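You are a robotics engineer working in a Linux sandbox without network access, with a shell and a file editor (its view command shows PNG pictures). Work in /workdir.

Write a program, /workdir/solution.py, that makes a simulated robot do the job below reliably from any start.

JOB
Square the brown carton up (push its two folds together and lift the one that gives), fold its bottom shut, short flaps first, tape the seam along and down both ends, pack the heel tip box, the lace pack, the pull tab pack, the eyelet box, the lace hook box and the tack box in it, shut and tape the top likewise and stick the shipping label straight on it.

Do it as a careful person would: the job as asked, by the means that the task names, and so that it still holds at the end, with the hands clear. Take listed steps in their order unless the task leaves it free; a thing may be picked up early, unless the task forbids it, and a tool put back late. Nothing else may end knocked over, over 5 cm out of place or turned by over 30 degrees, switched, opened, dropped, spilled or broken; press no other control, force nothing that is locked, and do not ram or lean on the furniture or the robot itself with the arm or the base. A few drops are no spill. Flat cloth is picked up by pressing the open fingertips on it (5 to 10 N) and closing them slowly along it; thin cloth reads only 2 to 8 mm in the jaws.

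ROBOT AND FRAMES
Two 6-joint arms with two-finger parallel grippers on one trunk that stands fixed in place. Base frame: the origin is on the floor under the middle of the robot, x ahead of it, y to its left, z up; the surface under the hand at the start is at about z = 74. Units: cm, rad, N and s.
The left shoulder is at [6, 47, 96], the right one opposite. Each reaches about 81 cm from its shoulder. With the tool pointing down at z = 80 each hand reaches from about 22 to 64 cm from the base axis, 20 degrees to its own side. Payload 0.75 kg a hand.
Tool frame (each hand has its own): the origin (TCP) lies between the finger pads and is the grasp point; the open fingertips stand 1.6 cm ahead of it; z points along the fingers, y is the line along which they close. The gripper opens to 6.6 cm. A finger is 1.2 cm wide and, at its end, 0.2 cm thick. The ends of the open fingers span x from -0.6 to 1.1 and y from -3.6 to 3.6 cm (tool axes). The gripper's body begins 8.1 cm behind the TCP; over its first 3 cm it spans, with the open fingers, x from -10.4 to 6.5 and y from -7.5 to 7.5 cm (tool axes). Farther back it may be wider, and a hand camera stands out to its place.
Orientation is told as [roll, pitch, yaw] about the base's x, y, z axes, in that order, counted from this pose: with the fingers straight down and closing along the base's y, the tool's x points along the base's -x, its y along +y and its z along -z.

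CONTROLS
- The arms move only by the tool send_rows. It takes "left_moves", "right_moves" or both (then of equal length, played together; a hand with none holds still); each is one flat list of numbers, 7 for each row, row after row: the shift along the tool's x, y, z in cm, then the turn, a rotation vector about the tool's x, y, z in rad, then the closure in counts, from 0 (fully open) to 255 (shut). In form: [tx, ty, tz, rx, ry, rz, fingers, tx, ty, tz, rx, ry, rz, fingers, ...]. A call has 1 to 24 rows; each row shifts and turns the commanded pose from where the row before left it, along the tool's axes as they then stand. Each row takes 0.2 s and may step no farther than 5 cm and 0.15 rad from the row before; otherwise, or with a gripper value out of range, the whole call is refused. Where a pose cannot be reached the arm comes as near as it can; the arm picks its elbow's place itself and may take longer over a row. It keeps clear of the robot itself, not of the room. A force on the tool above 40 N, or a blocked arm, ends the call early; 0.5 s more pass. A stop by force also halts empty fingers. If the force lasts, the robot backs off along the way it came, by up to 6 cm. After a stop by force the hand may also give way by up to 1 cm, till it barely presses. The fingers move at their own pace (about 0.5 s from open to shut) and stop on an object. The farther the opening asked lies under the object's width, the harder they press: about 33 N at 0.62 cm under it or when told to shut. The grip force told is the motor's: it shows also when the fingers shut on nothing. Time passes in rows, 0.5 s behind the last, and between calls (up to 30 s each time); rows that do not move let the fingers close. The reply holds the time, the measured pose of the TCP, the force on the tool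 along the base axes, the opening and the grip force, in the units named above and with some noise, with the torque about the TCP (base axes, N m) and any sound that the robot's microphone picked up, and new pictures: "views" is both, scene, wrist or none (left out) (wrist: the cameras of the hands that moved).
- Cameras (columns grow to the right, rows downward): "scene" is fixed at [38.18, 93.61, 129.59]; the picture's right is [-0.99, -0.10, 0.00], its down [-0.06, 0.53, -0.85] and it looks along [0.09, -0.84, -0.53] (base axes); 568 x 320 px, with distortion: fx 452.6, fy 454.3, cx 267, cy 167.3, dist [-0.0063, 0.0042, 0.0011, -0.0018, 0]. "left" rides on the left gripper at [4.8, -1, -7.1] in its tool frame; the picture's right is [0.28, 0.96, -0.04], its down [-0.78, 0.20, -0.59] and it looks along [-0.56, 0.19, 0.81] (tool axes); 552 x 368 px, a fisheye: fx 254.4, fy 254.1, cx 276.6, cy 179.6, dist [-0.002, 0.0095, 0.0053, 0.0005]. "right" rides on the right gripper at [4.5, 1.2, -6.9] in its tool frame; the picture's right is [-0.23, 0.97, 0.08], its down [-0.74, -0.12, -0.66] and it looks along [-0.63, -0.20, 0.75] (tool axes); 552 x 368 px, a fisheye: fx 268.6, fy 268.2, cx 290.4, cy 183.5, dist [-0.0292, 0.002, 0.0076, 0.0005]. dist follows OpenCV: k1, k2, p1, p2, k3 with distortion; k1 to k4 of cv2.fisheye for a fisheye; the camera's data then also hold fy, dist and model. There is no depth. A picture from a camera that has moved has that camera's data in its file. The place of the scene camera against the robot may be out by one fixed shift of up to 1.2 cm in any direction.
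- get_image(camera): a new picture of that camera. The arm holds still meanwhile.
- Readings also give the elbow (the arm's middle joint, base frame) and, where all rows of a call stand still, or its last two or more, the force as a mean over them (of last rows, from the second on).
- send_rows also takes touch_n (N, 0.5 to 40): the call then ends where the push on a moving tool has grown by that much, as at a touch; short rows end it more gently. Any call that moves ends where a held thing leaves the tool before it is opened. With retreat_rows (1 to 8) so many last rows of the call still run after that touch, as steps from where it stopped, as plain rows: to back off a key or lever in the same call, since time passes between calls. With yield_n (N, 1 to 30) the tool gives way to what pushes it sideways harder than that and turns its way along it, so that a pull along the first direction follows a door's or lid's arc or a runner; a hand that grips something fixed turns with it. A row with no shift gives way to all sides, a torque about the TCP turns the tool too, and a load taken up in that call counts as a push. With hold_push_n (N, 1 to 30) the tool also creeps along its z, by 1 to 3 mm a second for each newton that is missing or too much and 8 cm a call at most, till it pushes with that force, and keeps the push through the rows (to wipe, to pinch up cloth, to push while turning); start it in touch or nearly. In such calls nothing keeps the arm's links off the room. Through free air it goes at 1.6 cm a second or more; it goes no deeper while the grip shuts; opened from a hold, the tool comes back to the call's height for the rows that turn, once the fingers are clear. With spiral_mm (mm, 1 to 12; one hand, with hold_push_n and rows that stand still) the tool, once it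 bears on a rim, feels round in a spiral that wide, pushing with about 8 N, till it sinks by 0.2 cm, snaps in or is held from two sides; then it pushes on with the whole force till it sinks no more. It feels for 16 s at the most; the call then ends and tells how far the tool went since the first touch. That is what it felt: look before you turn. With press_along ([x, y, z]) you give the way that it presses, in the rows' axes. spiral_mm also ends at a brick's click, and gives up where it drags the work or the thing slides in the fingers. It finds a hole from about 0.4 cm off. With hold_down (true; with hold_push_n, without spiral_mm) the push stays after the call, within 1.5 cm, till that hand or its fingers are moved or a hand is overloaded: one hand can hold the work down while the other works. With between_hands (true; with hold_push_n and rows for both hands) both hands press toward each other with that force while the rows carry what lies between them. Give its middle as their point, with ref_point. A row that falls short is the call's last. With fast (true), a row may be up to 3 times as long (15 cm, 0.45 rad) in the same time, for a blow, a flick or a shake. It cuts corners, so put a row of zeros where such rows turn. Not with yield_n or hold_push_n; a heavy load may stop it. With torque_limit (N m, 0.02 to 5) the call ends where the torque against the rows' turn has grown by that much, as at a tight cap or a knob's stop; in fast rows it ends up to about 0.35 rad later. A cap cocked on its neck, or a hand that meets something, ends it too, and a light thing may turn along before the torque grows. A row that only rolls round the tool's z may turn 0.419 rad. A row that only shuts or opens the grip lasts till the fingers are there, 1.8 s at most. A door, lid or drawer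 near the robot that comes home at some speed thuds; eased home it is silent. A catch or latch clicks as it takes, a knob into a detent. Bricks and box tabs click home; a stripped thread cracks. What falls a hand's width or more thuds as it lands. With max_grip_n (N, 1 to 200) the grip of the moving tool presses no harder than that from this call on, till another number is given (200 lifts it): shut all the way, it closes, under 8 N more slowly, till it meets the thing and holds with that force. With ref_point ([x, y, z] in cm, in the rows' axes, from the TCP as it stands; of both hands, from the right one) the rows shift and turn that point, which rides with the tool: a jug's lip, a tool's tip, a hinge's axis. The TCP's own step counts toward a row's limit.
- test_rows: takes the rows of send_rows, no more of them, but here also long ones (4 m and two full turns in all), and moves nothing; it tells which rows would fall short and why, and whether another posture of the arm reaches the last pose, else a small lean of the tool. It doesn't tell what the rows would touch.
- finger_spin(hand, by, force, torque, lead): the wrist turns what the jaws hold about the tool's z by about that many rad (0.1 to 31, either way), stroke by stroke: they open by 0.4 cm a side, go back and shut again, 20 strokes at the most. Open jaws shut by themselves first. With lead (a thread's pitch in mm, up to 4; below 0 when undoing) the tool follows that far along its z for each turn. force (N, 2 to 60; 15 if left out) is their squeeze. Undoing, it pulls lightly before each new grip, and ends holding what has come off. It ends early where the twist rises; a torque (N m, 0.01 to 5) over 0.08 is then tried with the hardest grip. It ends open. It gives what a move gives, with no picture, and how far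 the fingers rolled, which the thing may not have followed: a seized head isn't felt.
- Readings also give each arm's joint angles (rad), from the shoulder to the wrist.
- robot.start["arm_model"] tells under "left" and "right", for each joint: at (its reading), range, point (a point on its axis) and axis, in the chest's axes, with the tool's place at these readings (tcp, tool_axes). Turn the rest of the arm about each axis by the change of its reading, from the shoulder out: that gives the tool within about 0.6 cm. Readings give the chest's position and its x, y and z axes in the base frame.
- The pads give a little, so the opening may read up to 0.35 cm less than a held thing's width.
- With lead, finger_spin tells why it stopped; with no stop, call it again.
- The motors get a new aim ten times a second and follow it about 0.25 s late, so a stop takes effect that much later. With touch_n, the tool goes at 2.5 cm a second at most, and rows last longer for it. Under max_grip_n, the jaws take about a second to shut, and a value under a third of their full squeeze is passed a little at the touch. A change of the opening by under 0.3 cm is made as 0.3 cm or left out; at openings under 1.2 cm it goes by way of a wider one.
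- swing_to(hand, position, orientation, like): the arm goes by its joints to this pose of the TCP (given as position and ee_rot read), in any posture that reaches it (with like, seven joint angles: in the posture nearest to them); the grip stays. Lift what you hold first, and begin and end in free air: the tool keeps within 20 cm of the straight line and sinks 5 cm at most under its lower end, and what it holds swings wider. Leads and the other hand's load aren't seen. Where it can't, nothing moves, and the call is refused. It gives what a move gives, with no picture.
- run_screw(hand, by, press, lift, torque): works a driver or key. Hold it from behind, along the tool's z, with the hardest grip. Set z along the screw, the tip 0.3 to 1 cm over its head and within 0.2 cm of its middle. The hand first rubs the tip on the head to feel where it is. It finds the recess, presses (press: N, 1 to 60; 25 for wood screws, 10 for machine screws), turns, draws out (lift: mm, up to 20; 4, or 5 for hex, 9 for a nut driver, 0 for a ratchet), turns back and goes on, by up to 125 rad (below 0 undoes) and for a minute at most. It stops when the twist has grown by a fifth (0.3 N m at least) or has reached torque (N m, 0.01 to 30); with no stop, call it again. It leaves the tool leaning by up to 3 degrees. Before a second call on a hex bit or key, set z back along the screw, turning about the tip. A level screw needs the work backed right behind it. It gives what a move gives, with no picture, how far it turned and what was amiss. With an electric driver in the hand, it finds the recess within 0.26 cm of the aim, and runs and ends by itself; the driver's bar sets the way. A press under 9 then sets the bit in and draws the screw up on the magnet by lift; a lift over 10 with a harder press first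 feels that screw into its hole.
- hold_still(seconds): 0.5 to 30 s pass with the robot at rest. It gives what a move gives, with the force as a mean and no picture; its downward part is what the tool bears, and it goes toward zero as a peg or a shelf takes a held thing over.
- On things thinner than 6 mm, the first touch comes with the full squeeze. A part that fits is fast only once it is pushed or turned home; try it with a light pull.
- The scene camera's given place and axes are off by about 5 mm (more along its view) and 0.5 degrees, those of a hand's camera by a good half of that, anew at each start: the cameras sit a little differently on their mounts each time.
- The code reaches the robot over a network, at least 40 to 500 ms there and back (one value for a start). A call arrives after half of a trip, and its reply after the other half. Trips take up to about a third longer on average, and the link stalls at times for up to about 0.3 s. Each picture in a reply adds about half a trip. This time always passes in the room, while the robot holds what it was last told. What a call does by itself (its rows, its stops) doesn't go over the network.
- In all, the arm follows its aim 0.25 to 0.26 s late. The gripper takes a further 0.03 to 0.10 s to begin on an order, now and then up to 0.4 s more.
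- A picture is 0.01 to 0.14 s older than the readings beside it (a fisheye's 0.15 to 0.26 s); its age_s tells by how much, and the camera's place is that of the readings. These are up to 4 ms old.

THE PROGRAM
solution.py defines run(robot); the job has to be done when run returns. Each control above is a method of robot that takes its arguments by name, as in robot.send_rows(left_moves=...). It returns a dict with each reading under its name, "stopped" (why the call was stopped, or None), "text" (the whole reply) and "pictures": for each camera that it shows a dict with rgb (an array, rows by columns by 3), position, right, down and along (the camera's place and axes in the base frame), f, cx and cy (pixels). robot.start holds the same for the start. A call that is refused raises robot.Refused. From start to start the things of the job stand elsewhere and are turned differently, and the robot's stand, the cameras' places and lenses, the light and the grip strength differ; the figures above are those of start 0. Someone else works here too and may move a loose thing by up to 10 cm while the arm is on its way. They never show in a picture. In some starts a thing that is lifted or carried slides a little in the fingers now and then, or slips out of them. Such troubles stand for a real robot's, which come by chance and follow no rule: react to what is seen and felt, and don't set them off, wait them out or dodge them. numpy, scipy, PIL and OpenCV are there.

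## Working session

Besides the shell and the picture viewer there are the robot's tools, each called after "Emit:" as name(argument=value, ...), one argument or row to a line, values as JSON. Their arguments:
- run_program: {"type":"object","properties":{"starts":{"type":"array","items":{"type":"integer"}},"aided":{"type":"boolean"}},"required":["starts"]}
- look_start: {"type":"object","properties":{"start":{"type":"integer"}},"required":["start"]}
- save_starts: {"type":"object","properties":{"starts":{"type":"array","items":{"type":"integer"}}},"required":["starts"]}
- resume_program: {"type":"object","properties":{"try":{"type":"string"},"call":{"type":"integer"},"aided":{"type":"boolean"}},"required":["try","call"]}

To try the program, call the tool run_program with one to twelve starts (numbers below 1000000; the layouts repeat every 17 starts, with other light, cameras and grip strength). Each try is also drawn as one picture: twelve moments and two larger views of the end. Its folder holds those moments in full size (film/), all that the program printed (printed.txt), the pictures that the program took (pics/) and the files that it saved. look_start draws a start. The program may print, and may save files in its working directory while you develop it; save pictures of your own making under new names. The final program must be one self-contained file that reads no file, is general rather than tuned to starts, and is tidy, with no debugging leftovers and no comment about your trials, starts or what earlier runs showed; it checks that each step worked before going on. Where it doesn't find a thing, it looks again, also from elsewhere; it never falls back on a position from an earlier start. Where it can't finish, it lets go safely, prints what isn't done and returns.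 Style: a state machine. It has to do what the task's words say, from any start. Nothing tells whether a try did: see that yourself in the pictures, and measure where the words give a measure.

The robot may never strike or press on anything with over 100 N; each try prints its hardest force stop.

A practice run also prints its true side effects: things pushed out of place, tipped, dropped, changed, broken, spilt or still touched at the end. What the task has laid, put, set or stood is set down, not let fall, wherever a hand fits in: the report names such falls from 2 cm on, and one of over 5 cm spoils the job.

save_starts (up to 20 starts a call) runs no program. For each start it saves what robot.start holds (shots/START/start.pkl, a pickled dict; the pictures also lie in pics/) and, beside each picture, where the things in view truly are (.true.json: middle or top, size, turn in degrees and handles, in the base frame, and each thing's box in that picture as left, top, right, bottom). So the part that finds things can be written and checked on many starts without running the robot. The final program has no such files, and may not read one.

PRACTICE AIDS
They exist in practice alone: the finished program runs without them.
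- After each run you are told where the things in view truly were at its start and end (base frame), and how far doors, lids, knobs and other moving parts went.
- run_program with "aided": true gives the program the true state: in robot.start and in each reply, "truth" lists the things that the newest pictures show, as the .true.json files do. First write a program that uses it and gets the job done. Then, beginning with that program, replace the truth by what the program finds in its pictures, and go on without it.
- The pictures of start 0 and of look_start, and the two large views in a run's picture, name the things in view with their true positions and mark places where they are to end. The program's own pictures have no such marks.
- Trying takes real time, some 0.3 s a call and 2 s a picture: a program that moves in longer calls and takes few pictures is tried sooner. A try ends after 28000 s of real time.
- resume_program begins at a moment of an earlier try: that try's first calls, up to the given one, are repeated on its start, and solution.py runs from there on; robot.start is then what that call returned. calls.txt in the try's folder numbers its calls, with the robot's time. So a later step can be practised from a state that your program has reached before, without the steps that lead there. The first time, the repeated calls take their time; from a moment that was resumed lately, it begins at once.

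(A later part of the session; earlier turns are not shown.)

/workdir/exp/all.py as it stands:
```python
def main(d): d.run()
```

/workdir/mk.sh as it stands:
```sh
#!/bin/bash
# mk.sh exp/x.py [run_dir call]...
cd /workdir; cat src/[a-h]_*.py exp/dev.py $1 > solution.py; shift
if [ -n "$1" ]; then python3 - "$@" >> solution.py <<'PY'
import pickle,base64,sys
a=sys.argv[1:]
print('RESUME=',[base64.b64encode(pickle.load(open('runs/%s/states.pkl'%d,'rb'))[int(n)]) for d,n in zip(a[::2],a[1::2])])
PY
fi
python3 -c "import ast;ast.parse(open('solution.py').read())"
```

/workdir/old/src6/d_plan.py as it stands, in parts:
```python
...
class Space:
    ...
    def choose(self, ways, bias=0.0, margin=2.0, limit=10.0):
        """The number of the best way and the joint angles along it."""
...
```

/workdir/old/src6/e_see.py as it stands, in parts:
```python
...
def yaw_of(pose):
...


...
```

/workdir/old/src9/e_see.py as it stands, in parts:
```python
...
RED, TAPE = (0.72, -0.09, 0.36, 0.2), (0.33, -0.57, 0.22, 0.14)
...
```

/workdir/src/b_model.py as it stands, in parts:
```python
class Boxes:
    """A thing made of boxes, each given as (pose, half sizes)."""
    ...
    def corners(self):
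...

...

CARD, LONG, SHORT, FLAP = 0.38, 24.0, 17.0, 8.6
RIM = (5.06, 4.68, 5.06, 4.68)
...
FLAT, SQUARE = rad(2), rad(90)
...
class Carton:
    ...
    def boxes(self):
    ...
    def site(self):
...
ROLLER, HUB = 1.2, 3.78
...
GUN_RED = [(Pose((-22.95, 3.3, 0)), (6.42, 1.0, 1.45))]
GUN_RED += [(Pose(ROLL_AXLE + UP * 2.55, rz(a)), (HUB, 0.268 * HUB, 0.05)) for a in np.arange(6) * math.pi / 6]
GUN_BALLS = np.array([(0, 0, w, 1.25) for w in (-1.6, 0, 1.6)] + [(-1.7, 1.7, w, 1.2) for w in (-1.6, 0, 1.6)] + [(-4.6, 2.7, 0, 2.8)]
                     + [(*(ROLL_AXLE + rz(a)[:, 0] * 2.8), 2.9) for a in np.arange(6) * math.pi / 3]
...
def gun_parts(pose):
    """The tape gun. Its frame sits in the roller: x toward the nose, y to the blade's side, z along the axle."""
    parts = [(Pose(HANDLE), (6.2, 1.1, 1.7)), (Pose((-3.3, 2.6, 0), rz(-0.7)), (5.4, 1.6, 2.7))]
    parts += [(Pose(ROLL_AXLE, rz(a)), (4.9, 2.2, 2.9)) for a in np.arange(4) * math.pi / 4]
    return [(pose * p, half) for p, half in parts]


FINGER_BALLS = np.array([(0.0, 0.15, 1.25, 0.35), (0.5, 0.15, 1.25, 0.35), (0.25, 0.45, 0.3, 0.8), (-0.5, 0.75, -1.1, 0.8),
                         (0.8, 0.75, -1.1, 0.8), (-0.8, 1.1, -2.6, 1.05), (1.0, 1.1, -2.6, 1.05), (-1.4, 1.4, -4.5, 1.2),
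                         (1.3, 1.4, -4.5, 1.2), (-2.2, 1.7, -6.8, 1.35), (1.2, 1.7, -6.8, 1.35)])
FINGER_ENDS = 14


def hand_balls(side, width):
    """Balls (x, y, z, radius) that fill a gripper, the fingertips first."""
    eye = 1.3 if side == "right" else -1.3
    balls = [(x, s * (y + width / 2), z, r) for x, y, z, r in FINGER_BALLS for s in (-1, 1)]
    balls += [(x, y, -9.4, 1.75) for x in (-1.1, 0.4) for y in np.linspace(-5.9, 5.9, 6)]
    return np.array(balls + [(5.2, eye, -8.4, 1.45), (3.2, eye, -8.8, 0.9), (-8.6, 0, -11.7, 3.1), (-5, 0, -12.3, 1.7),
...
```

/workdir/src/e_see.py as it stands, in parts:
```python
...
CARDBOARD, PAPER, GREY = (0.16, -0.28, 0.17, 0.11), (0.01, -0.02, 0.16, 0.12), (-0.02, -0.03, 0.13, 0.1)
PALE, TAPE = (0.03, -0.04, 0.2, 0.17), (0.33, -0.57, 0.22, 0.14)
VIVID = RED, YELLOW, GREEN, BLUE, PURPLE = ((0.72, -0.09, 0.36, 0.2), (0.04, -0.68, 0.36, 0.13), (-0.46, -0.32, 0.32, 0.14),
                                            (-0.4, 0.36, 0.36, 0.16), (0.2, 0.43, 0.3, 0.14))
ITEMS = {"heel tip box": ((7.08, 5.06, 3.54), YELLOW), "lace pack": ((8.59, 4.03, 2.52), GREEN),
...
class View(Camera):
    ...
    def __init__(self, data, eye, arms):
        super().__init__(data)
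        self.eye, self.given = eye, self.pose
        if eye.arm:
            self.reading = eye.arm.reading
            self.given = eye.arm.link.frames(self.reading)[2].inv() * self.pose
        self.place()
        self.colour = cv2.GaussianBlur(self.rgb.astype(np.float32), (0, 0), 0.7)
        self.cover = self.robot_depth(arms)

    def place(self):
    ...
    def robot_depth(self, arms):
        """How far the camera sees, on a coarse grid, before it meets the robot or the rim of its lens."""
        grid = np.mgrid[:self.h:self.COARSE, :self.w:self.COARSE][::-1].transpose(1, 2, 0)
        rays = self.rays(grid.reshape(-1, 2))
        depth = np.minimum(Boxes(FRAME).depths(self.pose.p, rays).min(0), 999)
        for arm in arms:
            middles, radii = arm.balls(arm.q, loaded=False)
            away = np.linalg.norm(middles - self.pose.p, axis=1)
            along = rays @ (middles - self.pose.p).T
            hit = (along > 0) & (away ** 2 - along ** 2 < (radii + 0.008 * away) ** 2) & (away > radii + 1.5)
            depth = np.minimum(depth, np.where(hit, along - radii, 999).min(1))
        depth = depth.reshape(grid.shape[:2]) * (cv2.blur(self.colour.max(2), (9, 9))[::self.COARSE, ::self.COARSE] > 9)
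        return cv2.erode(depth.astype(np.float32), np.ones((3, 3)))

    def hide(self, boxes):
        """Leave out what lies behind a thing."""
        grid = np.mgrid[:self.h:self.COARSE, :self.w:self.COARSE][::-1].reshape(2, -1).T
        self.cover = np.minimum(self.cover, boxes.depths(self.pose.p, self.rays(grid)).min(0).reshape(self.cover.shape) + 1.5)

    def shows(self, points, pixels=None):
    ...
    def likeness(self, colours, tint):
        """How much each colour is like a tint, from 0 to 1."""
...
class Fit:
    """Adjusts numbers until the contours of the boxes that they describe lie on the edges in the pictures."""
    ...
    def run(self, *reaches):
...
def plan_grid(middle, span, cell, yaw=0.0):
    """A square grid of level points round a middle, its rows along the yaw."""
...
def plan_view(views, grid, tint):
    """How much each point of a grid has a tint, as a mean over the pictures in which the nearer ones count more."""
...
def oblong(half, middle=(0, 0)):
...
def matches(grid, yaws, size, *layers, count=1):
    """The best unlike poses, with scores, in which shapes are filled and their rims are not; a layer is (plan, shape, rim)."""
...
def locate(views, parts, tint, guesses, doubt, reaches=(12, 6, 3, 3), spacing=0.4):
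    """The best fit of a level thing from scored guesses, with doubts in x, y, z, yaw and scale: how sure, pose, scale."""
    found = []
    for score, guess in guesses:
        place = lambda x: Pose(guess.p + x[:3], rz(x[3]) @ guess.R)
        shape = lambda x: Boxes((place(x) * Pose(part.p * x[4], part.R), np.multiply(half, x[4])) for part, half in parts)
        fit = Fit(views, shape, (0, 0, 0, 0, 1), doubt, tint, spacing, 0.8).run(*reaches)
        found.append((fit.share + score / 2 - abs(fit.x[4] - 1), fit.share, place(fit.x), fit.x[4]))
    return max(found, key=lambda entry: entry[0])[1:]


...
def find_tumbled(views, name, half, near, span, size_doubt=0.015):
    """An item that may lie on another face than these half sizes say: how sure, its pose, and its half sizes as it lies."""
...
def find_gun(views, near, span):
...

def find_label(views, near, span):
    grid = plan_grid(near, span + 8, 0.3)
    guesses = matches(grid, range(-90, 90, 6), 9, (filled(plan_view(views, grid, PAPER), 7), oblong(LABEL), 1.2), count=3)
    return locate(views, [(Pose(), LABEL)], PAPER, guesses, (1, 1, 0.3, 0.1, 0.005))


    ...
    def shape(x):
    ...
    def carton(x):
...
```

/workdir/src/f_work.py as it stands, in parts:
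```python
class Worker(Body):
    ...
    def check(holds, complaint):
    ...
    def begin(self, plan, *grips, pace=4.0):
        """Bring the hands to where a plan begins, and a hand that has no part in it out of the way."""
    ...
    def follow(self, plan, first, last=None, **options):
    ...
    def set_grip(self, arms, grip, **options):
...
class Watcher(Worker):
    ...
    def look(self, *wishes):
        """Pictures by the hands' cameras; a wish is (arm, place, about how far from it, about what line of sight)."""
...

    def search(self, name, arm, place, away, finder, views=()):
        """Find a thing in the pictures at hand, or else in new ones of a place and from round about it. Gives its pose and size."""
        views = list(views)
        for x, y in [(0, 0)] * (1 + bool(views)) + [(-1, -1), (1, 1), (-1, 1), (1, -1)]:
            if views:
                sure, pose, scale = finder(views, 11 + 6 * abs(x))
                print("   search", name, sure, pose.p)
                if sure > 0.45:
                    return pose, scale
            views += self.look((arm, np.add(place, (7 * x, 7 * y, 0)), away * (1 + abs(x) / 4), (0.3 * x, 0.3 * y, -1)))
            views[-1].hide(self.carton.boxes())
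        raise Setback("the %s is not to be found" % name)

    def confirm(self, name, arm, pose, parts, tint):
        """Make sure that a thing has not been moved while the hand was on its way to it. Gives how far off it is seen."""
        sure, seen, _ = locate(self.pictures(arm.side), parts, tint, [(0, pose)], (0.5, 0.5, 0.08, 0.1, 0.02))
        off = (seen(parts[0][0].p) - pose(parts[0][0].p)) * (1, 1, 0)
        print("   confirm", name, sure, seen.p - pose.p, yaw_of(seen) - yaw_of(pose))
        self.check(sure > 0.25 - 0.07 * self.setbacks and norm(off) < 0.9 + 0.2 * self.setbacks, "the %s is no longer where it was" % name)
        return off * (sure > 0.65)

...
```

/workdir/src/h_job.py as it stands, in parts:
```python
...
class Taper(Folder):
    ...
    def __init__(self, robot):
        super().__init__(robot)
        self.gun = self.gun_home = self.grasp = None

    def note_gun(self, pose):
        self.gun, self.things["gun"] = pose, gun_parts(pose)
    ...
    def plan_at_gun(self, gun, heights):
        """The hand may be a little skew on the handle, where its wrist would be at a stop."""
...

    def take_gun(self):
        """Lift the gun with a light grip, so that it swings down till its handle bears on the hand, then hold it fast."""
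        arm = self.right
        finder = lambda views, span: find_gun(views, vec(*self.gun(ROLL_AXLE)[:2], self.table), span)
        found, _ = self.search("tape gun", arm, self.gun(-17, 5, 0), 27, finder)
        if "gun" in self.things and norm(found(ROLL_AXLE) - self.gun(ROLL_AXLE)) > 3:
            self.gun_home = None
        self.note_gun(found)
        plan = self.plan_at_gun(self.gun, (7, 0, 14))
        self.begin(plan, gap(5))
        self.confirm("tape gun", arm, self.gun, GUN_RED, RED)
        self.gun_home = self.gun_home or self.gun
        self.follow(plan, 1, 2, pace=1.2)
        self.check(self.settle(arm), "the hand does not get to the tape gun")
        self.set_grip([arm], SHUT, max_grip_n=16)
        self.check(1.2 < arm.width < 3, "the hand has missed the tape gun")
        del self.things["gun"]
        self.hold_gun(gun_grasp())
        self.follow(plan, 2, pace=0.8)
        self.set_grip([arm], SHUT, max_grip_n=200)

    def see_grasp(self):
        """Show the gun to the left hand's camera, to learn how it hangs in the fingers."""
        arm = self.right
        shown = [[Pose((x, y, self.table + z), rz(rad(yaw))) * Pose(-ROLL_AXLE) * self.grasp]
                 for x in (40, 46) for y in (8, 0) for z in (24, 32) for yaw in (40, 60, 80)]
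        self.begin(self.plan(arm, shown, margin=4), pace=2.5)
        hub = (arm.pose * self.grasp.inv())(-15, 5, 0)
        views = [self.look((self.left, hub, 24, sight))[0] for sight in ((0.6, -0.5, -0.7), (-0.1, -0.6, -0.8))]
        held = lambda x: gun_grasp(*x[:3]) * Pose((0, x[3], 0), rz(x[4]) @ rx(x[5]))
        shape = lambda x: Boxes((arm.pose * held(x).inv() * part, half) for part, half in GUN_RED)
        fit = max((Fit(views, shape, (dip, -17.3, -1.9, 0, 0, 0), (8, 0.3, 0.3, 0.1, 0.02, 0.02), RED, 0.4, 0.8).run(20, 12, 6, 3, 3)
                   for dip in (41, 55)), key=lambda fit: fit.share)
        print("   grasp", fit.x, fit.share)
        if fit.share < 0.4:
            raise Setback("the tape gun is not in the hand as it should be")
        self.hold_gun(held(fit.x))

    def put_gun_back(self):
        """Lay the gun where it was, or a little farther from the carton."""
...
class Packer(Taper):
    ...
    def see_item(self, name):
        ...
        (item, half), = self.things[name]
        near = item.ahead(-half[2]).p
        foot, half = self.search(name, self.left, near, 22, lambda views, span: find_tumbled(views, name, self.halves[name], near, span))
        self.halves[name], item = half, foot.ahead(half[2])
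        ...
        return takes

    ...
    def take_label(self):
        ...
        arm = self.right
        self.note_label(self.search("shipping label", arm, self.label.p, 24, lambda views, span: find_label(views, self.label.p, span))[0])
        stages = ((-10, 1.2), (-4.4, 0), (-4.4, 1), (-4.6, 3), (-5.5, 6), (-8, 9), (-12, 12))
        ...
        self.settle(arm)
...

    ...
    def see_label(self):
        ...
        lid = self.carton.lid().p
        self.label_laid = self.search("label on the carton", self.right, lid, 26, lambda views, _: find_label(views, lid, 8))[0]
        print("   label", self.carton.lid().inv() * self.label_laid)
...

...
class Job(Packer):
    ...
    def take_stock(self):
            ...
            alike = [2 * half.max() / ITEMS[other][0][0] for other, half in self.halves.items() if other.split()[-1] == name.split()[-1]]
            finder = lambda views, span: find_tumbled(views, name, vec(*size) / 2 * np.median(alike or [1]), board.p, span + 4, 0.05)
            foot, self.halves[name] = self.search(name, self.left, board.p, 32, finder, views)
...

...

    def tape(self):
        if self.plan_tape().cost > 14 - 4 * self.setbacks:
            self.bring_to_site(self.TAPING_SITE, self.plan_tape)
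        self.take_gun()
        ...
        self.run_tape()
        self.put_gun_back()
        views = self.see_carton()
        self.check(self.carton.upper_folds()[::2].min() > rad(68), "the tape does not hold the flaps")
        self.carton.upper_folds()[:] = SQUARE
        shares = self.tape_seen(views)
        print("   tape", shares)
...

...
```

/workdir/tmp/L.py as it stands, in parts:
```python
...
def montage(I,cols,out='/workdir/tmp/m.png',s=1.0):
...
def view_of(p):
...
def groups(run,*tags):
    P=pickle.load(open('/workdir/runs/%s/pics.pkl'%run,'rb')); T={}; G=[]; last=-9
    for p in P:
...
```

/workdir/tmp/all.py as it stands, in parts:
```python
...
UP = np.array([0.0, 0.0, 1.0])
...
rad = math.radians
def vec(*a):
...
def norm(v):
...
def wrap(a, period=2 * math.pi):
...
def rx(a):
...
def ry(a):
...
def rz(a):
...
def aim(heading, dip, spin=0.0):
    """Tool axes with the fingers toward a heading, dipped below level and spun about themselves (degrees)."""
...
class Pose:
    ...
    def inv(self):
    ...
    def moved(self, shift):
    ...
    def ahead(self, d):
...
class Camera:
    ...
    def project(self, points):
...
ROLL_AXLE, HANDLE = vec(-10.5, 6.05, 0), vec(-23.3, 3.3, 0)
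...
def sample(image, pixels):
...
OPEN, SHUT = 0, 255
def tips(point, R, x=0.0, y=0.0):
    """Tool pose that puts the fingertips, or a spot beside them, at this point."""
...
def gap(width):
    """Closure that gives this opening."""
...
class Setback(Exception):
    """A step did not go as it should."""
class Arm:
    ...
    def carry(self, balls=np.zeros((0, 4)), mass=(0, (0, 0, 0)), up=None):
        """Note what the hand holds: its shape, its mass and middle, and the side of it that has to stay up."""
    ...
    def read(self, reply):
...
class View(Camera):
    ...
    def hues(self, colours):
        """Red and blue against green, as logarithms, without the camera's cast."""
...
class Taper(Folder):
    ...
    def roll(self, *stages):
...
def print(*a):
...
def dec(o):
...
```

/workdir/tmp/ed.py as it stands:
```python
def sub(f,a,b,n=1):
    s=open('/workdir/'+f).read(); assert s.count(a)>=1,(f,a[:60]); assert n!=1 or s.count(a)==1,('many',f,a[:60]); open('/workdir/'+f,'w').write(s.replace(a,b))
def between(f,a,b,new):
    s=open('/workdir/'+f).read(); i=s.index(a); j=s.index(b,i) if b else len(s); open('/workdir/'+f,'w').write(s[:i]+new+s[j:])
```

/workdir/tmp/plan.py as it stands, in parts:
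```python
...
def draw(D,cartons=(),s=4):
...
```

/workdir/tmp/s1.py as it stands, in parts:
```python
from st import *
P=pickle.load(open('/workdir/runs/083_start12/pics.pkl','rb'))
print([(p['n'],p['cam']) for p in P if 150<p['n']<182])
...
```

View /workdir/tmp/m.png

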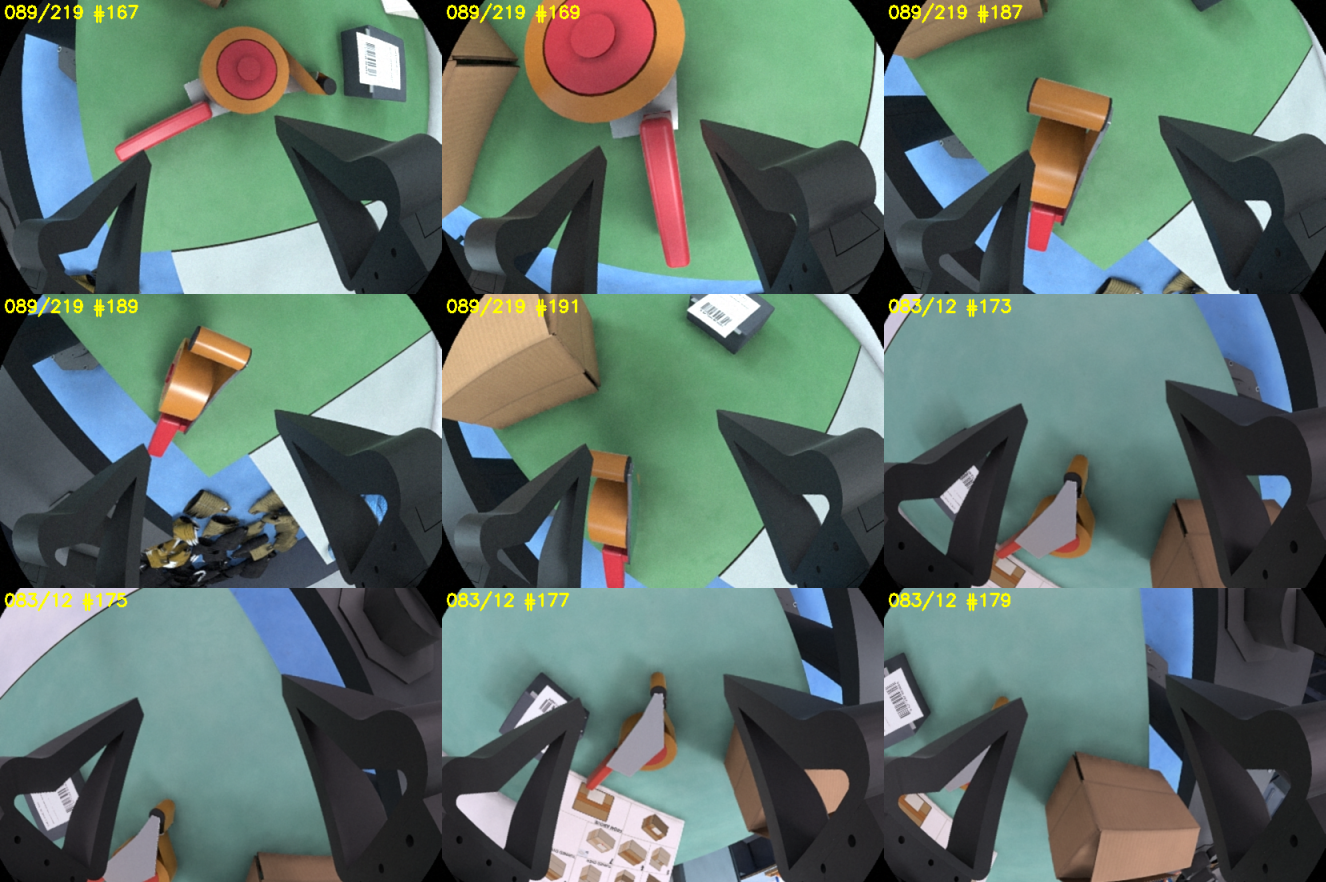

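```bash
cd /workdir && cat > tmp/g1.py <<'E'
from L import *
for d in sorted(glob.glob('/workdir/runs/089_*')):
    P=pickle.load(open(d+'/pics.pkl','rb'))
    p=[p for p in P if 'take_gun' in p['tag']][0]; v=view_of(p)
    q=[p for p in P if 'confirm' in p['tag'] and 'take_gun' in p['tag']][0]
    G=dec(q['things'])['gun'][0][0]*Pose(-HANDLE)
    pts=G(np.array([[ROLL_AXLE+rz(a)[:,0]*4.7+UP*2.4 for a in np.arange(12)*.52]]))
    h=v.hues(sample(v.colour,v.project(pts)))[0]
    print(d[-3:],np.median(h,0),h.std(0),G.p[2]-p['table'])
P=pickle.load(open('/workdir/runs/089_start219/pics.pkl','rb'))
v=view_of([p for p in P if p['n']==187][0])
print(v.hues(v.colour[[150,170,190,205,220,235,245],[215]*7]))
print(P[-1]['off'],P[-1]['table'])
E
python3 tmp/g1.py
```

```text
205 [ 0.39 -0.58] [0.01 0.01] 2.615692420753561
206 [ 0.34 -0.55] [0.19 0.19] 2.92936138569884
207 [ 0.38 -0.65] [0.12 0.16] 2.8600242284216506
208 [ 0.34 -0.72] [0.01 0.03] 2.698377407546957
210 [ 0.39 -0.73] [0.19 0.17] 2.778810971757892
212 [ 0.38 -0.56] [0.01 0.01] 2.9801174337845566
213 [ 0.33 -0.83] [0.05 0.04] 2.8034889030557935
214 [ 0.36 -0.72] [0.25 0.25] 2.790109895546692
215 [ 0.34 -0.59] [0.22 0.21] 2.9069378781344994
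217 [ 0.33 -0.57] [0.01 0.01] 2.712255396270706
218 [ 0.3  -0.76] [0.12 0.2 ] 2.7896520430700917
219 [ 0.37 -0.53] [0.01 0.01] 2.7335673829792597
[[ 0.35 -0.43]
 [ 0.44 -0.65]
 [ 0.42 -0.58]
 [ 0.36 -0.5 ]
 [ 0.26 -0.31]
 [ 0.3  -0.37]
 [ 0.37 -0.62]]
[-0.29 -0.1   0.12] 74.9334589831934
```

```bash
cd /workdir && cat > tmp/e1.py <<'E'
from ed import *
sub('src/b_model.py','''    return [(pose * p, half) for p, half in parts]

''','''    return [(pose * p, half) for p, half in parts]


def gun_site(pose):
    """Where the gun's handle is, and the gun's yaw, pitch and roll."""
    return np.r_[pose(HANDLE)[:2], Rotation.from_matrix(pose.R).as_euler("ZYX")]


def gun_on(table, site):
    """Pose of the gun at a site, with its lowest part on the table."""
    pose = Pose((*site[:2], table), rz(site[2]) @ ry(site[3]) @ rx(site[4])) * Pose(-HANDLE)
    return pose.moved(UP * (table - Boxes(gun_parts(pose)).corners()[..., 2].min()))

''')
sub('src/e_see.py','PALE, TAPE = (0.03, -0.04, 0.2, 0.17), (0.33, -0.57, 0.22, 0.14)','PALE, TAPE, ROLL = (0.03, -0.04, 0.2, 0.17), (0.33, -0.57, 0.22, 0.14), (0.35, -0.64, 0.27, 0.17)')
sub('src/e_see.py','''def find_label(views''','''def find_fallen_gun(views, near, span):
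    """The gun on its hub or on an edge; the handle tells where it lies, and the roll beside it which way up."""
    found, (handle, half) = [], GUN_RED[0]
    rim = ROLL_AXLE + [[rz(a) @ (4.6, 0, w) for a in np.arange(12) * math.pi / 6] for w in (-1.8, 1.8)]
    for rest in np.radians(((-4, -179), (-23, -90), (47, -90), (-7, 90))):
        grid = plan_grid(gun_on(near[2], (*near[:2], 0, *rest))(HANDLE), span + 15, 0.4)
        guesses = matches(grid, range(0, 180, 6), 9, (plan_view(views, grid, RED), oblong((half[0] * math.cos(rest[0]), 1.3)), 1.5), count=2)
        for (_, guess), way in itertools.product(guesses, (0, math.pi)):
            fit = Fit(views, lambda x: Boxes([(gun_on(near[2], x) * handle, half)]), (*guess.p[:2], yaw_of(guess) + way, *rest),
                      (1, 1, 0.15, 0.06, 0.02), RED, 0.4, 0.8).run(12, 6, 3)
            gun = gun_on(near[2], fit.x)
            found.append((math.sqrt(fit.share) * plan_view(views, gun(rim), ROLL).mean(), gun, 1.0))
    return max(found, key=lambda entry: entry[0])


def find_label(views''')
E
python3 tmp/e1.py; cat > tmp/g2.py <<'E'
from L import *
import L,time
src=open('/workdir/src/e_see.py').read(); i=src.index('def find_fallen_gun'); j=src.index('def find_label')
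exec(src[i:j].replace('gun, 1.0))','gun, (fit.share,plan_view(views, gun(rim), ROLL).mean())))').replace('max(found, key=lambda entry: entry[0])','sorted(found,key=lambda e:-e[0])'),L.__dict__)
for r,ns in (('089_start219',(187,189,191,193)),('083_start12',(173,175,177,179))):
    P=[p for p in pickle.load(open('/workdir/runs/%s/pics.pkl'%r,'rb')) if p['n'] in ns]
    V=[view_of(p) for p in P]
    for v in V: v.hide(dec(P[0]['carton']).boxes())
    t=[t for p in P for t in p['truth'] if 'gun' in t['name']][0]
    for k in (1,2,3,4):
        t0=time.time();F=L.find_fallen_gun(V[:k],vec(50,-30,P[0]['table']),17)
        print(r,k,round(time.time()-t0,1),'err',F[0][1](-14.13,5.05,0)-t['centre']-P[0]['off'],F[0][1](-23.5,3.3,0)-t['handles'][0]-P[0]['off'])
        for s,g,x in F[:3]: print('    %.2f'%s,np.round(x,2),gun_site(g)*(1,1,57.3,57.3,57.3))
E
python3 tmp/g2.py
```

```text
089_start219 1 0.3 err [-0.   -0.01  0.95] [-0.3  -0.06  1.78]
    0.43 [0.47 0.62] [ 28.16 -41.55  37.35 -23.14 -89.95]
    0.37 [0.32 0.65] [ 31.59 -39.12  35.62  -4.37  90.08]
    0.32 [0.41 0.5 ] [ 27.18 -42.24  35.95  -4.16  90.11]
089_start219 2 0.4 err [-0.21  0.01  0.5 ] [-0.54 -0.11  1.65]
    0.62 [0.66 0.76] [ 27.92 -41.6   37.56 -21.2  -89.93]
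    0.43 [0.56 0.57] [ 26.9  -42.42  35.57  -7.01  90.6 ]
    0.41 [0.41 0.65] [ 31.07 -39.52  34.43  -5.99  90.49]
089_start219 3 0.5 err [1.68 1.51 1.25] [1.56 1.31 1.89]
    0.49 [0.58 0.64] [ 30.01 -40.17  38.78 -24.3  -90.14]
    0.42 [0.42 0.64] [ 27.25 -42.11  37.37 -22.85 -90.13]
    0.39 [0.58 0.52] [ 27.12 -42.47  37.92 -11.38  90.11]
089_start219 4 0.6 err [1.59 1.57 0.99] [1.51 1.26 1.8 ]
    0.53 [0.61 0.68] [ 29.97 -40.23  39.53 -23.27 -90.35]
    0.45 [0.49 0.65] [ 27.24 -42.4   38.91 -21.39 -90.1 ]
    0.37 [0.37 0.61] [ 30.87 -39.43  42.53  -5.91  89.56]
083_start12 1 0.3 err [ 1.4  -0.04  0.89] [1.3  0.27 0.38]
    0.14 [0.42 0.22] [  75.47  -24.98 -163.2    -7.45 -179.79]
    0.07 [0.29 0.12] [  74.92  -24.83 -163.29  -25.56  -89.92]
    0.06 [0.32 0.1 ] [  75.    -25.64 -163.76   -7.28   90.  ]
083_start12 2 0.4 err [ 1.4  -0.04  0.89] [1.3  0.27 0.38]
    0.12 [0.36 0.2 ] [  75.47  -24.98 -163.2    -7.45 -179.79]
    0.06 [0.57 0.08] [  81.1   -24.07 -170.09   -4.25 -179.46]
    0.05 [0.34 0.08] [  75.06  -24.53 -160.03  -24.8   -89.98]
083_start12 3 0.5 err [1.43 0.08 1.39] [1.27 0.48 0.56]
    0.11 [0.52 0.15] [  75.44  -24.77 -162.55   -9.25  179.46]
    0.07 [0.19 0.17] [ 74.58 -24.44  11.16  -3.74  90.04]
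    0.06 [0.42 0.1 ] [  75.81  -24.95   11.08   -6.56 -178.07]
083_start12 4 0.5 err [1.43 0.08 1.39] [1.27 0.48 0.56]
    0.11 [0.52 0.15] [  75.44  -24.77 -162.55   -9.25  179.46]
    0.07 [0.19 0.17] [ 74.58 -24.44  11.16  -3.74  90.04]
    0.06 [0.42 0.1 ] [  75.81  -24.95   11.08   -6.56 -178.07]
```

```bash
cd /workdir && cat > tmp/e1.py <<'E'
from ed import *
sub('src/b_model.py','''GUN_BALLS = np.array(''','''GUN_TAPE = [(Pose(ROLL_AXLE, rz(a)), (5.3, 1.42, 2.45)) for a in np.arange(6) * math.pi / 6] + [(Pose((-2.9, 3.6, 0), rz(-0.8)), (4.6, 0.1, 2.4))]
GUN_PLATE = [(Pose((-13.5, 4.2, -2.8)), (5, 3, 0.1)), (Pose((-6, 2.8, -2.8), rz(-0.45)), (4.5, 1.9, 0.1))]
GUN_BALLS = np.array(''')
sub('src/e_see.py','''VIVID = RED, YELLOW, GREEN, BLUE, PURPLE = ((0.72, -0.09, 0.36, 0.2), (0.04, -0.68, 0.36, 0.13), (-0.46, -0.32, 0.32, 0.14),
                                            (-0.4, 0.36, 0.36, 0.16), (0.2, 0.43, 0.3, 0.14))''','''VIVID = RED, WARM, YELLOW, GREEN, BLUE, PURPLE = ((0.72, -0.09, 0.36, 0.2), (0.54, -0.35, 0.28, 0.55), (0.04, -0.68, 0.36, 0.13),
                                                  (-0.46, -0.32, 0.32, 0.14), (-0.4, 0.36, 0.36, 0.16), (0.2, 0.43, 0.3, 0.14))''')
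between('src/e_see.py','def find_fallen_gun','def find_label(','''def agreement(views, *groups):
    """How much of what some boxes cover in the pictures has their tints; a group is (boxes, tint)."""
    boxes, likes = Boxes(part for parts, _ in groups for part in parts), []
    owner = np.repeat(range(len(groups)), [len(parts) for parts, _ in groups])
    for view in views:
        depths = boxes.depths(view.pose.p, view.rays(view.coarse.reshape(-1, 2))).reshape(-1, *view.cover.shape)
        like = np.choose(owner[depths.argmin(0)], [view.likeness(sample(view.colour, view.coarse), tint) for _, tint in groups])
        likes += list(like[depths.min(0) < view.cover])
    return sum(likes) / (len(likes) + 50)


def find_fallen_gun(views, near, span):
    """The gun on its hub or on an edge: the handle tells where it may lie, and its other parts which way up."""
    found = []
    for rest in np.radians(((-4, -179), (-23, -90), (47, -90), (-7, 90))):
        grid = plan_grid(gun_on(near[2], (*near[:2], 0, *rest))(HANDLE), span + 15, 0.4)
        guesses = matches(grid, range(0, 180, 6), 9, (plan_view(views, grid, RED), oblong((6 * math.cos(rest[0]), 1.3)), 1.5), count=2)
        for (_, guess), way in itertools.product(guesses, (0, math.pi)):
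            fit = Fit(views, lambda x: Boxes(placed(gun_on(near[2], x), GUN_RED[:1] + GUN_TAPE)), (*guess.p[:2], yaw_of(guess) + way, *rest),
                      (1.5, 1.5, 0.15, 0.06, 0.02), WARM, 0.5, 0.8).run(20, 12, 6, 3)
            gun = gun_on(near[2], fit.x)
            tints = agreement(views, (placed(gun, GUN_RED), RED), (placed(gun, GUN_TAPE), ROLL), (placed(gun, GUN_PLATE), PALE))
            found.append((math.sqrt(fit.share) * tints, gun, 1.0))
    return max(found, key=lambda entry: entry[0])


''')
sub('src/e_see.py','''        self.cover = self.robot_depth(arms)
''','''        self.coarse = np.mgrid[:self.h:self.COARSE, :self.w:self.COARSE][::-1].transpose(1, 2, 0)
        self.cover = self.robot_depth(arms)
''')
sub('src/e_see.py','''        grid = np.mgrid[:self.h:self.COARSE, :self.w:self.COARSE][::-1].transpose(1, 2, 0)
        rays = self.rays(grid.reshape(-1, 2))
''','''        rays = self.rays(self.coarse.reshape(-1, 2))
''')
sub('src/e_see.py','depth.reshape(grid.shape[:2]) *','depth.reshape(self.coarse.shape[:2]) *')
sub('src/e_see.py','''        grid = np.mgrid[:self.h:self.COARSE, :self.w:self.COARSE][::-1].reshape(2, -1).T
        self.cover = np.minimum(self.cover, boxes.depths(self.pose.p, self.rays(grid)).min(0).reshape(self.cover.shape) + 1.5)
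''','''        self.cover = np.minimum(self.cover, self.depths(boxes).min(0) + 1.5)
''')
sub('src/e_see.py','''    def hide(self, boxes):''','''    def depths(self, boxes):
        return boxes.depths(self.pose.p, self.rays(self.coarse.reshape(-1, 2))).reshape(-1, *self.cover.shape)

    def hide(self, boxes):''')
sub('src/e_see.py','depths = boxes.depths(view.pose.p, view.rays(view.coarse.reshape(-1, 2))).reshape(-1, *view.cover.shape)','depths = view.depths(boxes)')
sub('src/b_model.py','''CARD, LONG, SHORT, FLAP =''','''def placed(pose, parts):
    return [(pose * part, half) for part, half in parts]


CARD, LONG, SHORT, FLAP =''')
sub('src/b_model.py','return [(pose * p, half) for p, half in parts]','return placed(pose, parts)')
sub('src/h_job.py','Boxes((arm.pose * held(x).inv() * part, half) for part, half in GUN_RED)','Boxes(placed(arm.pose * held(x).inv(), GUN_RED))')
E
python3 tmp/e1.py; sed -i "s/plan_view(views, gun(rim), ROLL).mean()/tints/" tmp/g2.py; cat >> tmp/g2.py <<'E'
    I=globals().get('I',[])
    for v in V[:3]:
        u=v.project(F[0][1](-14,4,0)).astype(int); im=draw(v,Boxes(placed(F[0][1],GUN_RED+GUN_TAPE+GUN_PLATE)),(0,255,255)); x,y=np.clip(u-90,0,(372,188)); I.append(im[y:y+180,x:x+180])
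montage(I,3,s=2.2)
E
python3 tmp/g2.py
```

```text
089_start219 1 1.0 err [-0.09  0.02  1.25] [-0.31 -0.05  1.89]
    0.38 [0.33 0.65] [ 28.14 -41.54  37.8  -24.33 -90.14]
    0.33 [0.3 0.6] [ 29.1  -40.98  37.87  -8.38  89.25]
    0.20 [0.27 0.39] [ 32.31 -38.62  37.63 -26.46 -90.59]
089_start219 2 1.7 err [-0.07  0.15  1.4 ] [-0.3   0.13  1.94]
    0.41 [0.42 0.63] [ 28.15 -41.36  37.43 -24.92 -90.04]
    0.34 [0.36 0.57] [ 29.06 -40.93  37.42  -8.58  88.54]
    0.19 [0.3  0.35] [  31.31  -39.9  -171.6   -24.06  -90.08]
089_start219 3 2.3 err [0.34 0.42 2.11] [0.29 0.38 2.19]
    0.40 [0.41 0.62] [ 28.74 -41.12  38.34 -27.8  -90.37]
    0.30 [0.32 0.54] [ 28.96 -41.02  38.35  -9.05  90.33]
    0.22 [0.27 0.42] [ 32.37 -38.27  36.71  -3.25  90.46]
089_start219 4 2.9 err [0.34 0.52 2.11] [0.51 0.19 2.23]
    0.38 [0.35 0.63] [ 28.95 -41.3   40.04 -27.54 -87.42]
    0.33 [0.42 0.51] [ 30.1  -40.1   40.61 -13.87  89.33]
    0.20 [0.28 0.37] [ 31.82 -38.54  41.29 -24.33 -90.85]
083_start12 1 0.9 err [-0.   -0.19  0.16] [ 0.01 -0.31  0.54]
    0.51 [0.57 0.67] [  74.17  -25.56 -165.95   -1.89  179.51]
    0.19 [0.63 0.24] [  81.09  -24.      9.85   -4.4  -178.77]
    0.15 [0.5  0.21] [  75.81  -25.13   11.51   -4.53 -178.74]
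083_start12 2 1.5 err [-0.04 -0.19  0.14] [-0.01 -0.52  0.7 ]
    0.48 [0.45 0.72] [  74.15  -25.76 -167.18   -0.91 -179.78]
    0.17 [0.49 0.24] [  80.35  -24.06   10.37   -4.91 -178.8 ]
    0.15 [0.38 0.25] [ 77.95 -25.6   10.33  -4.27  90.1 ]
083_start12 3 2.2 err [ 0.09 -0.    0.18] [ 0.1  -0.15  0.44]
    0.52 [0.54 0.71] [  74.26  -25.39 -166.08   -2.59  179.39]
    0.30 [0.42 0.46] [  79.89  -23.98   11.55   -2.92 -178.43]
    0.27 [0.42 0.42] [  77.87  -24.7    11.24   -3.84 -178.27]
083_start12 4 2.8 err [ 0.09 -0.    0.18] [ 0.09 -0.12  0.38]
    0.52 [0.55 0.71] [  74.25  -25.37 -165.92   -3.03  179.98]
    0.30 [0.42 0.46] [  79.89  -23.98   11.55   -2.92 -178.43]
    0.27 [0.42 0.42] [  77.87  -24.7    11.24   -3.84 -178.27]
```

View /workdir/tmp/m.png

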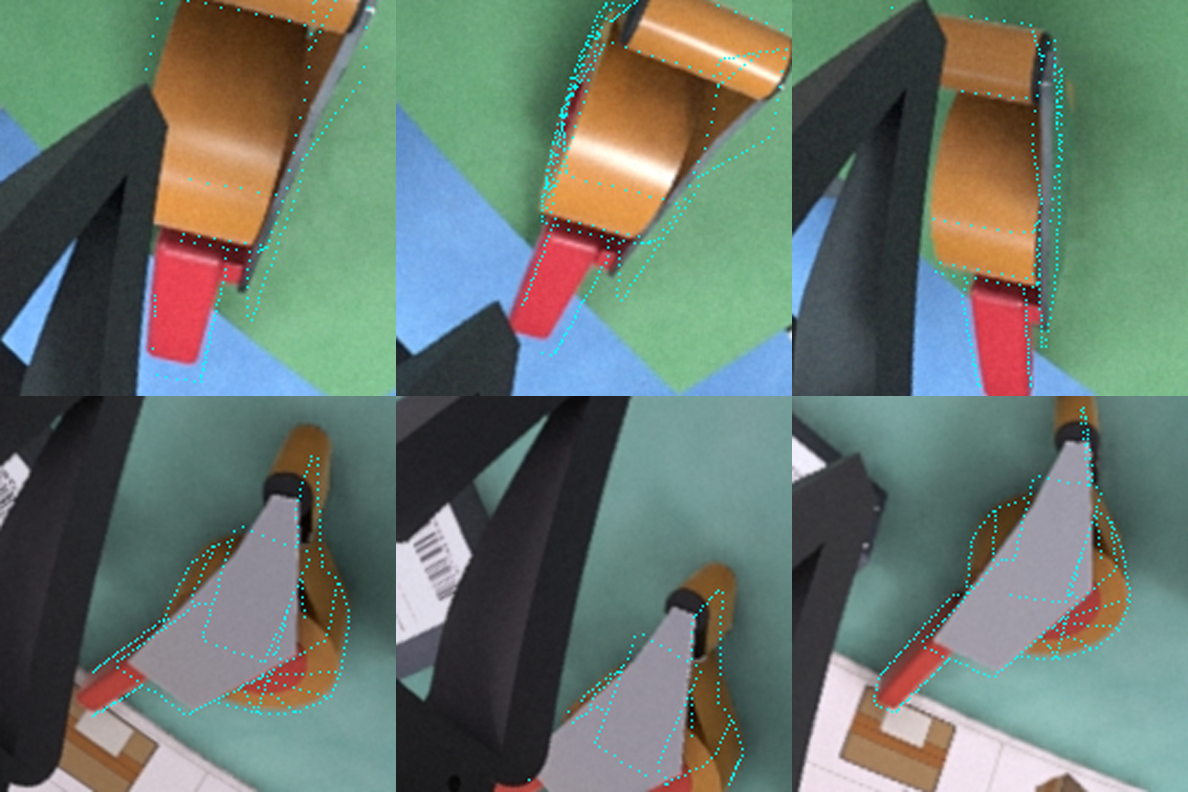

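```bash
cd /workdir && cat > tmp/e1.py <<'E'
from ed import *
sub('src/b_model.py',''' for a in np.arange(6) * math.pi / 6] + [(Pose((-2.9, 3.6, 0), rz(-0.8)), (4.6, 0.1, 2.4))]
''',''' for a in np.arange(6) * math.pi / 6]
GUN_TAPE += [(Pose((-3.2, 4.6, 0), rz(-0.8)), (5, 0.1, 2.4)), (Pose(R=rz(-0.8)), (ROLLER, ROLLER, 2.4))]
''')
sub('src/b_model.py','(Pose((-13.5, 4.2, -2.8)), (5, 3, 0.1)), (Pose((-6, 2.8, -2.8), rz(-0.45)), (4.5, 1.9, 0.1))','(Pose((-13.3, 4.0, -2.8)), (5, 3, 0.1)), (Pose((-6, 2.8, -2.8), rz(-0.45)), (4.5, 1.7, 0.1))')
sub('src/e_see.py','found.append((math.sqrt(fit.share) * tints, gun, 1.0))','found.append((math.sqrt(2 * fit.share) * tints, gun, 1.0))')
between('src/f_work.py','    def search(','    def confirm(','''    def search(self, name, arm, place, away, finder, views=()):
        """Find a thing in the pictures at hand, or else in new ones of a place and from round about it. Gives its pose and size."""
        views = list(views)
        for spot in [None] * bool(views) + [vec(x, y, 0) for x, y in ((0, 0), (-1, -1), (1, 1), (-1, 1), (1, -1))]:
            if spot is not None:
                views += self.look((arm, place + 7 * spot, away * (1 + norm(spot) / 6), 0.3 * spot - UP))
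                views[-1].hide(self.carton.boxes())
            sure, pose, scale = finder(views)
            print("   search", name, sure, pose.p)
            if sure > 0.45:
                return pose, scale
        raise Setback("the %s is not to be found" % name)

''')
H='src/h_job.py'
sub(H,'lambda views, span: find_tumbled(views, name, self.halves[name], near, span)','lambda views: find_tumbled(views, name, self.halves[name], near, 17)')
sub(H,'lambda views, span: find_label(views, self.label.p, span)','lambda views: find_label(views, self.label.p, 17)')
sub(H,'lambda views, _:','lambda views:',9)
sub(H,'lambda views, span: find_tumbled(views, name, vec(*size) / 2 * np.median(alike or [1]), board.p, span + 4, 0.05)','lambda views: find_tumbled(views, name, vec(*size) / 2 * np.median(alike or [1]), board.p, 9 + 2 * len(views), 0.05)')
sub(H,'''        self.note_gun(self.search("tape gun", self.right, near, 35, lambda views: find_gun(views, near, 30), self.views)[0])
''','''        self.gun_home = self.search("tape gun", self.right, near, 35, lambda views: find_gun(views, near, 30), self.views)[0]
        self.note_gun(self.gun_home)
''')
between(H,'    def take_gun(self):','        self.follow(plan, 1, 2, pace=1.2)','''    def see_gun(self):
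        near = vec(*self.gun(ROLL_AXLE)[:2], self.table)

        def finder(views):
            found = find_gun(views, near, 17)
            return find_fallen_gun(views, near, 17) if found[0] < 0.45 and len(views) > 2 else found

        self.note_gun(self.search("tape gun", self.right, self.gun(-17, 5, 0), 27, finder)[0])

    def plan_righting(self):
        """Draw the gun by its handle toward its place, and roll it toward its plate. The plan's choice is the gun's last pose."""
        arm, now, plans = self.right, gun_site(self.gun), []
        now[4] = wrap(now[4] + SQUARE / 2) - SQUARE / 2
        change = gun_site(self.gun_home) - now
        change[2], change[4] = wrap(change[2]), np.clip(0.6 * change[4], -rad(85), rad(85))
        shares = list(itertools.product((1, 0.6, 0.2), (1, 0.7, 0.4, 0)))
        guns = [[gun_on(self.table + 0.5 * bool(s), now + s * change * (draw, draw, swing, 1, s)) for s in np.linspace(0, 1, 6)] for draw, swing in shares]
        left_over = [(1 - draw) * norm(change[:2]) / 4 + (1 - swing) * abs(change[2]) * 2 for draw, swing in shares]
        for dip, spin in itertools.product(range(50, 131, 16), (0, 180)):
            grasp = self.gun.inv() * Pose(self.gun(-21, HANDLE[1], 0), rz(now[2])) * tips(-1.4 * UP, aim(0, dip, spin))
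            arm.carry(np.c_[grasp.inv()(GUN_BALLS[:, :3]), GUN_BALLS[:, 3] - 1])
            ways = [[(way[0] * grasp).moved(6 * UP), *(gun * grasp for gun in way), (way[-1] * grasp).ahead(-6)] for way in guns]
            plans.append(self.plan(arm, ways, np.add(left_over, abs(dip - 80) / 40), touch=["gun", "table"], width=6.6, margin=1.0))
            plans[-1].choice = guns[plans[-1].choice][-1]
        arm.carry()
        return min(plans)

    def ready_gun(self):
        """Find the gun, and set it right step by step if it has fallen and cannot be taken as it lies."""
        arm = self.right
        for _ in range(5):
            self.see_gun()
            if self.gun.R[2, 2] > 0.9 and self.plan_at_gun(self.gun, (7, 0, 14)).cost < 12:
                return
            plan = self.plan_righting()
            self.begin(plan, OPEN)
            self.follow(plan, 1, 2, pace=1.0)
            self.set_grip([arm], SHUT)
            self.check(arm.width > 1.2, "the hand has missed the tape gun")
            self.note_gun(plan.choice)
            self.follow(plan, 2, -1, pace=1.0)
            self.set_grip([arm], OPEN)
            self.follow(plan, -1)
        raise Setback("the tape gun cannot be set right")

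    def take_gun(self):
        """Lift the gun with a light grip, so that it swings down till its handle bears on the hand, then hold it fast."""
        arm, plan = self.right, self.plan_at_gun(self.gun, (7, 0, 14))
        self.begin(plan, gap(5))
        self.confirm("tape gun", arm, self.gun, GUN_RED, RED)
        if not self.gun_has_fallen and norm(self.gun(ROLL_AXLE) - self.gun_home(ROLL_AXLE)) > 4:
            self.gun_home = self.gun
''')
sub(H,'''        self.gun = self.gun_home = self.grasp = None
''','''        self.gun = self.gun_home = self.grasp = None
        self.gun_has_fallen = False
''')
sub(H,'''    def tape(self):
''','''    def tape(self):
        self.ready_gun()
''')
sub(H,'''            self.put_gun_back()
        self.grasp = None
''','''            self.put_gun_back()
        elif self.grasp:
            self.note_gun(gun_on(self.table, gun_site(self.right.pose * self.grasp.inv()) * (1, 1, 1, 0, 0)))
            self.grasp, self.gun_has_fallen = None, True
''')
E
python3 tmp/e1.py; cat > exp/rg.py <<'E'
def gun_truth(d,tag):
    g=d._fresh.get('red tape gun')
    print('  ',tag,gun_site(d.gun)*(1,1,57.3,57.3,57.3),g and ('TRUE',g['yaw'],g.get('tilt'),d.gun(-14.13,5.05,0)-g['centre']-d.off,d.gun(-23.5,3.3,0)-g['handles'][0]-d.off))
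def main(d):
    for a in d.arms.values(): a.__dict__.setdefault('barred',[])
    d.gun_has_fallen=True
    f=d.see_gun
    def see(): f(); gun_truth(d,'gun')
    d.see_gun=see
    print('home',gun_site(d.gun_home)*(1,1,57.3,57.3,57.3))
    d.ready_gun(); d.take_gun(); d.see_grasp(); d.put_gun_back()
E
./mk.sh exp/rg.py 089_start219 185 083_start12 171
```

```text
(no output)
```

Emit:
resume_program(
  try="089_start219",
  call=185,
  aided=true,
)

```text
start 219: the program crashed; ended at 512 s after 29 calls; force stops 1, the hardest at 40 N; side effects: none; picture: runs/093_start219/film.png
truly, at the start (base frame, cm): brown carton middle [45.4, 10.3, 75.0], turned -93.0 degrees; heel tip box middle [39.8, 33.0, 77.1], turned 164.0 degrees; brown carton inside top [41.0, 10.5, 83.7], turned -93.0 degrees; lace pack middle [40.8, 41.2, 76.6], turned -46.0 degrees; pull tab pack middle [31.5, 30.6, 76.5], turned 118.0 degrees; eyelet box middle [47.3, 44.3, 76.9], turned -68.0 degrees; lace hook box middle [29.9, 43.9, 76.9], turned -91.0 degrees; tack box middle [47.6, 30.9, 76.8], turned 155.0 degrees; shipping label middle [72.8, -21.8, 82.4], turned -86.0 degrees; brown carton back bottom flap middle [35.2, -6.2, 76.0], turned to 0.0 degrees (shut 90.0, open 0.0); brown carton front bottom flap middle [36.1, 10.7, 75.0], turned to 0.0 degrees (shut 90.0, open 0.0); brown carton right bottom flap middle [35.4, -9.8, 75.3], turned to -0.0 degrees (shut 90.0, open 0.0); brown carton left bottom flap middle [36.6, 14.2, 75.7], turned to 0.0 degrees (shut 90.0, open 0.0); spares board middle [39.4, 37.7, 75.2], turned 94.0 degrees; brown carton back wall middle [44.6, -6.7, 76.0], turned to 178.0 degrees (shut 90.0, open 0.0); brown carton left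 wall middle [45.6, 13.8, 75.7], turned to 2.0 degrees (shut 90.0, open 0.0)
truly, at the end (base frame, cm): brown carton middle [37.6, -11.1, 88.5], turned -28.0 degrees; heel tip box middle [39.8, 33.0, 77.1], turned 164.0 degrees; lace pack middle [40.8, 41.2, 76.6], turned -46.0 degrees; pull tab pack middle [31.5, 30.6, 76.5], turned 118.0 degrees; eyelet box middle [47.3, 44.3, 76.9], turned -68.0 degrees; lace hook box middle [29.9, 43.9, 76.9], turned -91.0 degrees; tack box middle [47.6, 30.9, 76.8], turned 155.0 degrees; shipping label middle [72.8, -21.8, 82.4], turned -86.0 degrees; red tape gun middle [48.6, -29.3, 77.8], turned 31.0 degrees; brown carton back bottom flap middle [44.5, 1.0, 96.2], turned to 53.0 degrees (shut 90.0, open 0.0); brown carton front top flap middle [37.7, -11.0, 79.1], turned to 0.3 degrees (shut 90.0, open 0.0); brown carton right wall middle [52.7, -9.1, 88.5], turned to 88.3 degrees (shut 90.0, open 0.0); brown carton right top flap middle [52.7, -9.2, 79.5], turned to -0.0 degrees (shut 90.0, open 0.0); brown carton left bottom flap middle [34.9, 0.1, 93.3], turned to 88.7 degrees (shut 90.0, open 0.0); brown carton front bottom flap middle [39.2, -8.0, 96.2], turned to 53.0 degrees (shut 90.0, open 0.0); brown carton right bottom flap middle [48.9, -7.0, 93.3], turned to 88.7 degrees (shut 90.0, open 0.0)
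truly, parts that move: brown carton back bottom flap turns from 90 (shut) to 0 (open) degrees: 0 at the start, 0 to 90.3 on the way, 53 at the end; brown carton front bottom flap turns from 90 (shut) to 0 (open) degrees: 0 at the start, -1.6 to 90.3 on the way, 53 at the end; brown carton right bottom flap turns from 90 (shut) to 0 (open) degrees: -0 at the start, -0.3 to 144.1 on the way, 88.7 at the end; brown carton left bottom flap turns from 90 (shut) to 0 (open) degrees: 0 at the start, 0 to 142.9 on the way, 88.7 at the end; brown carton back wall turns from 90 (shut) to 0 (open) degrees: 178 at the start, 48.9 to 178 on the way, 91.7 at the end; brown carton left wall turns from 90 (shut) to 0 (open) degrees: 2 at the start, 2 to 131.1 on the way, 88.3 at the end; brown carton left top flap turns from 90 (shut) to 0 (open) degrees: 0 at the start, 0 to 0 on the way, 0 at the end; brown carton front top flap turns from 90 (shut) to 0 (open) degrees: 0 at the start, -0.7 to 1.4 on the way, 0.3 at the end
Traceback (most recent call last):
  File "solution.py", line 2482, in run
    print('END #%d t%.0f real%.0f'%(d.robot.n,d.reply.get('t',0),time.time()-d._t)); d.save()
                                                                                     ~~~~~~^^
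  File "solution.py", line 2456, in save
    s.snap()
    ~~~~~~^^
  File "solution.py", line 2427, in snap
    s._states[s.robot.n]=zlib.compress(pickle.dumps(enc(st)))
                                       ~~~~~~~~~~~~^^^^^^^^^
AttributeError: Can't get local object 'main.<locals>.see'
```

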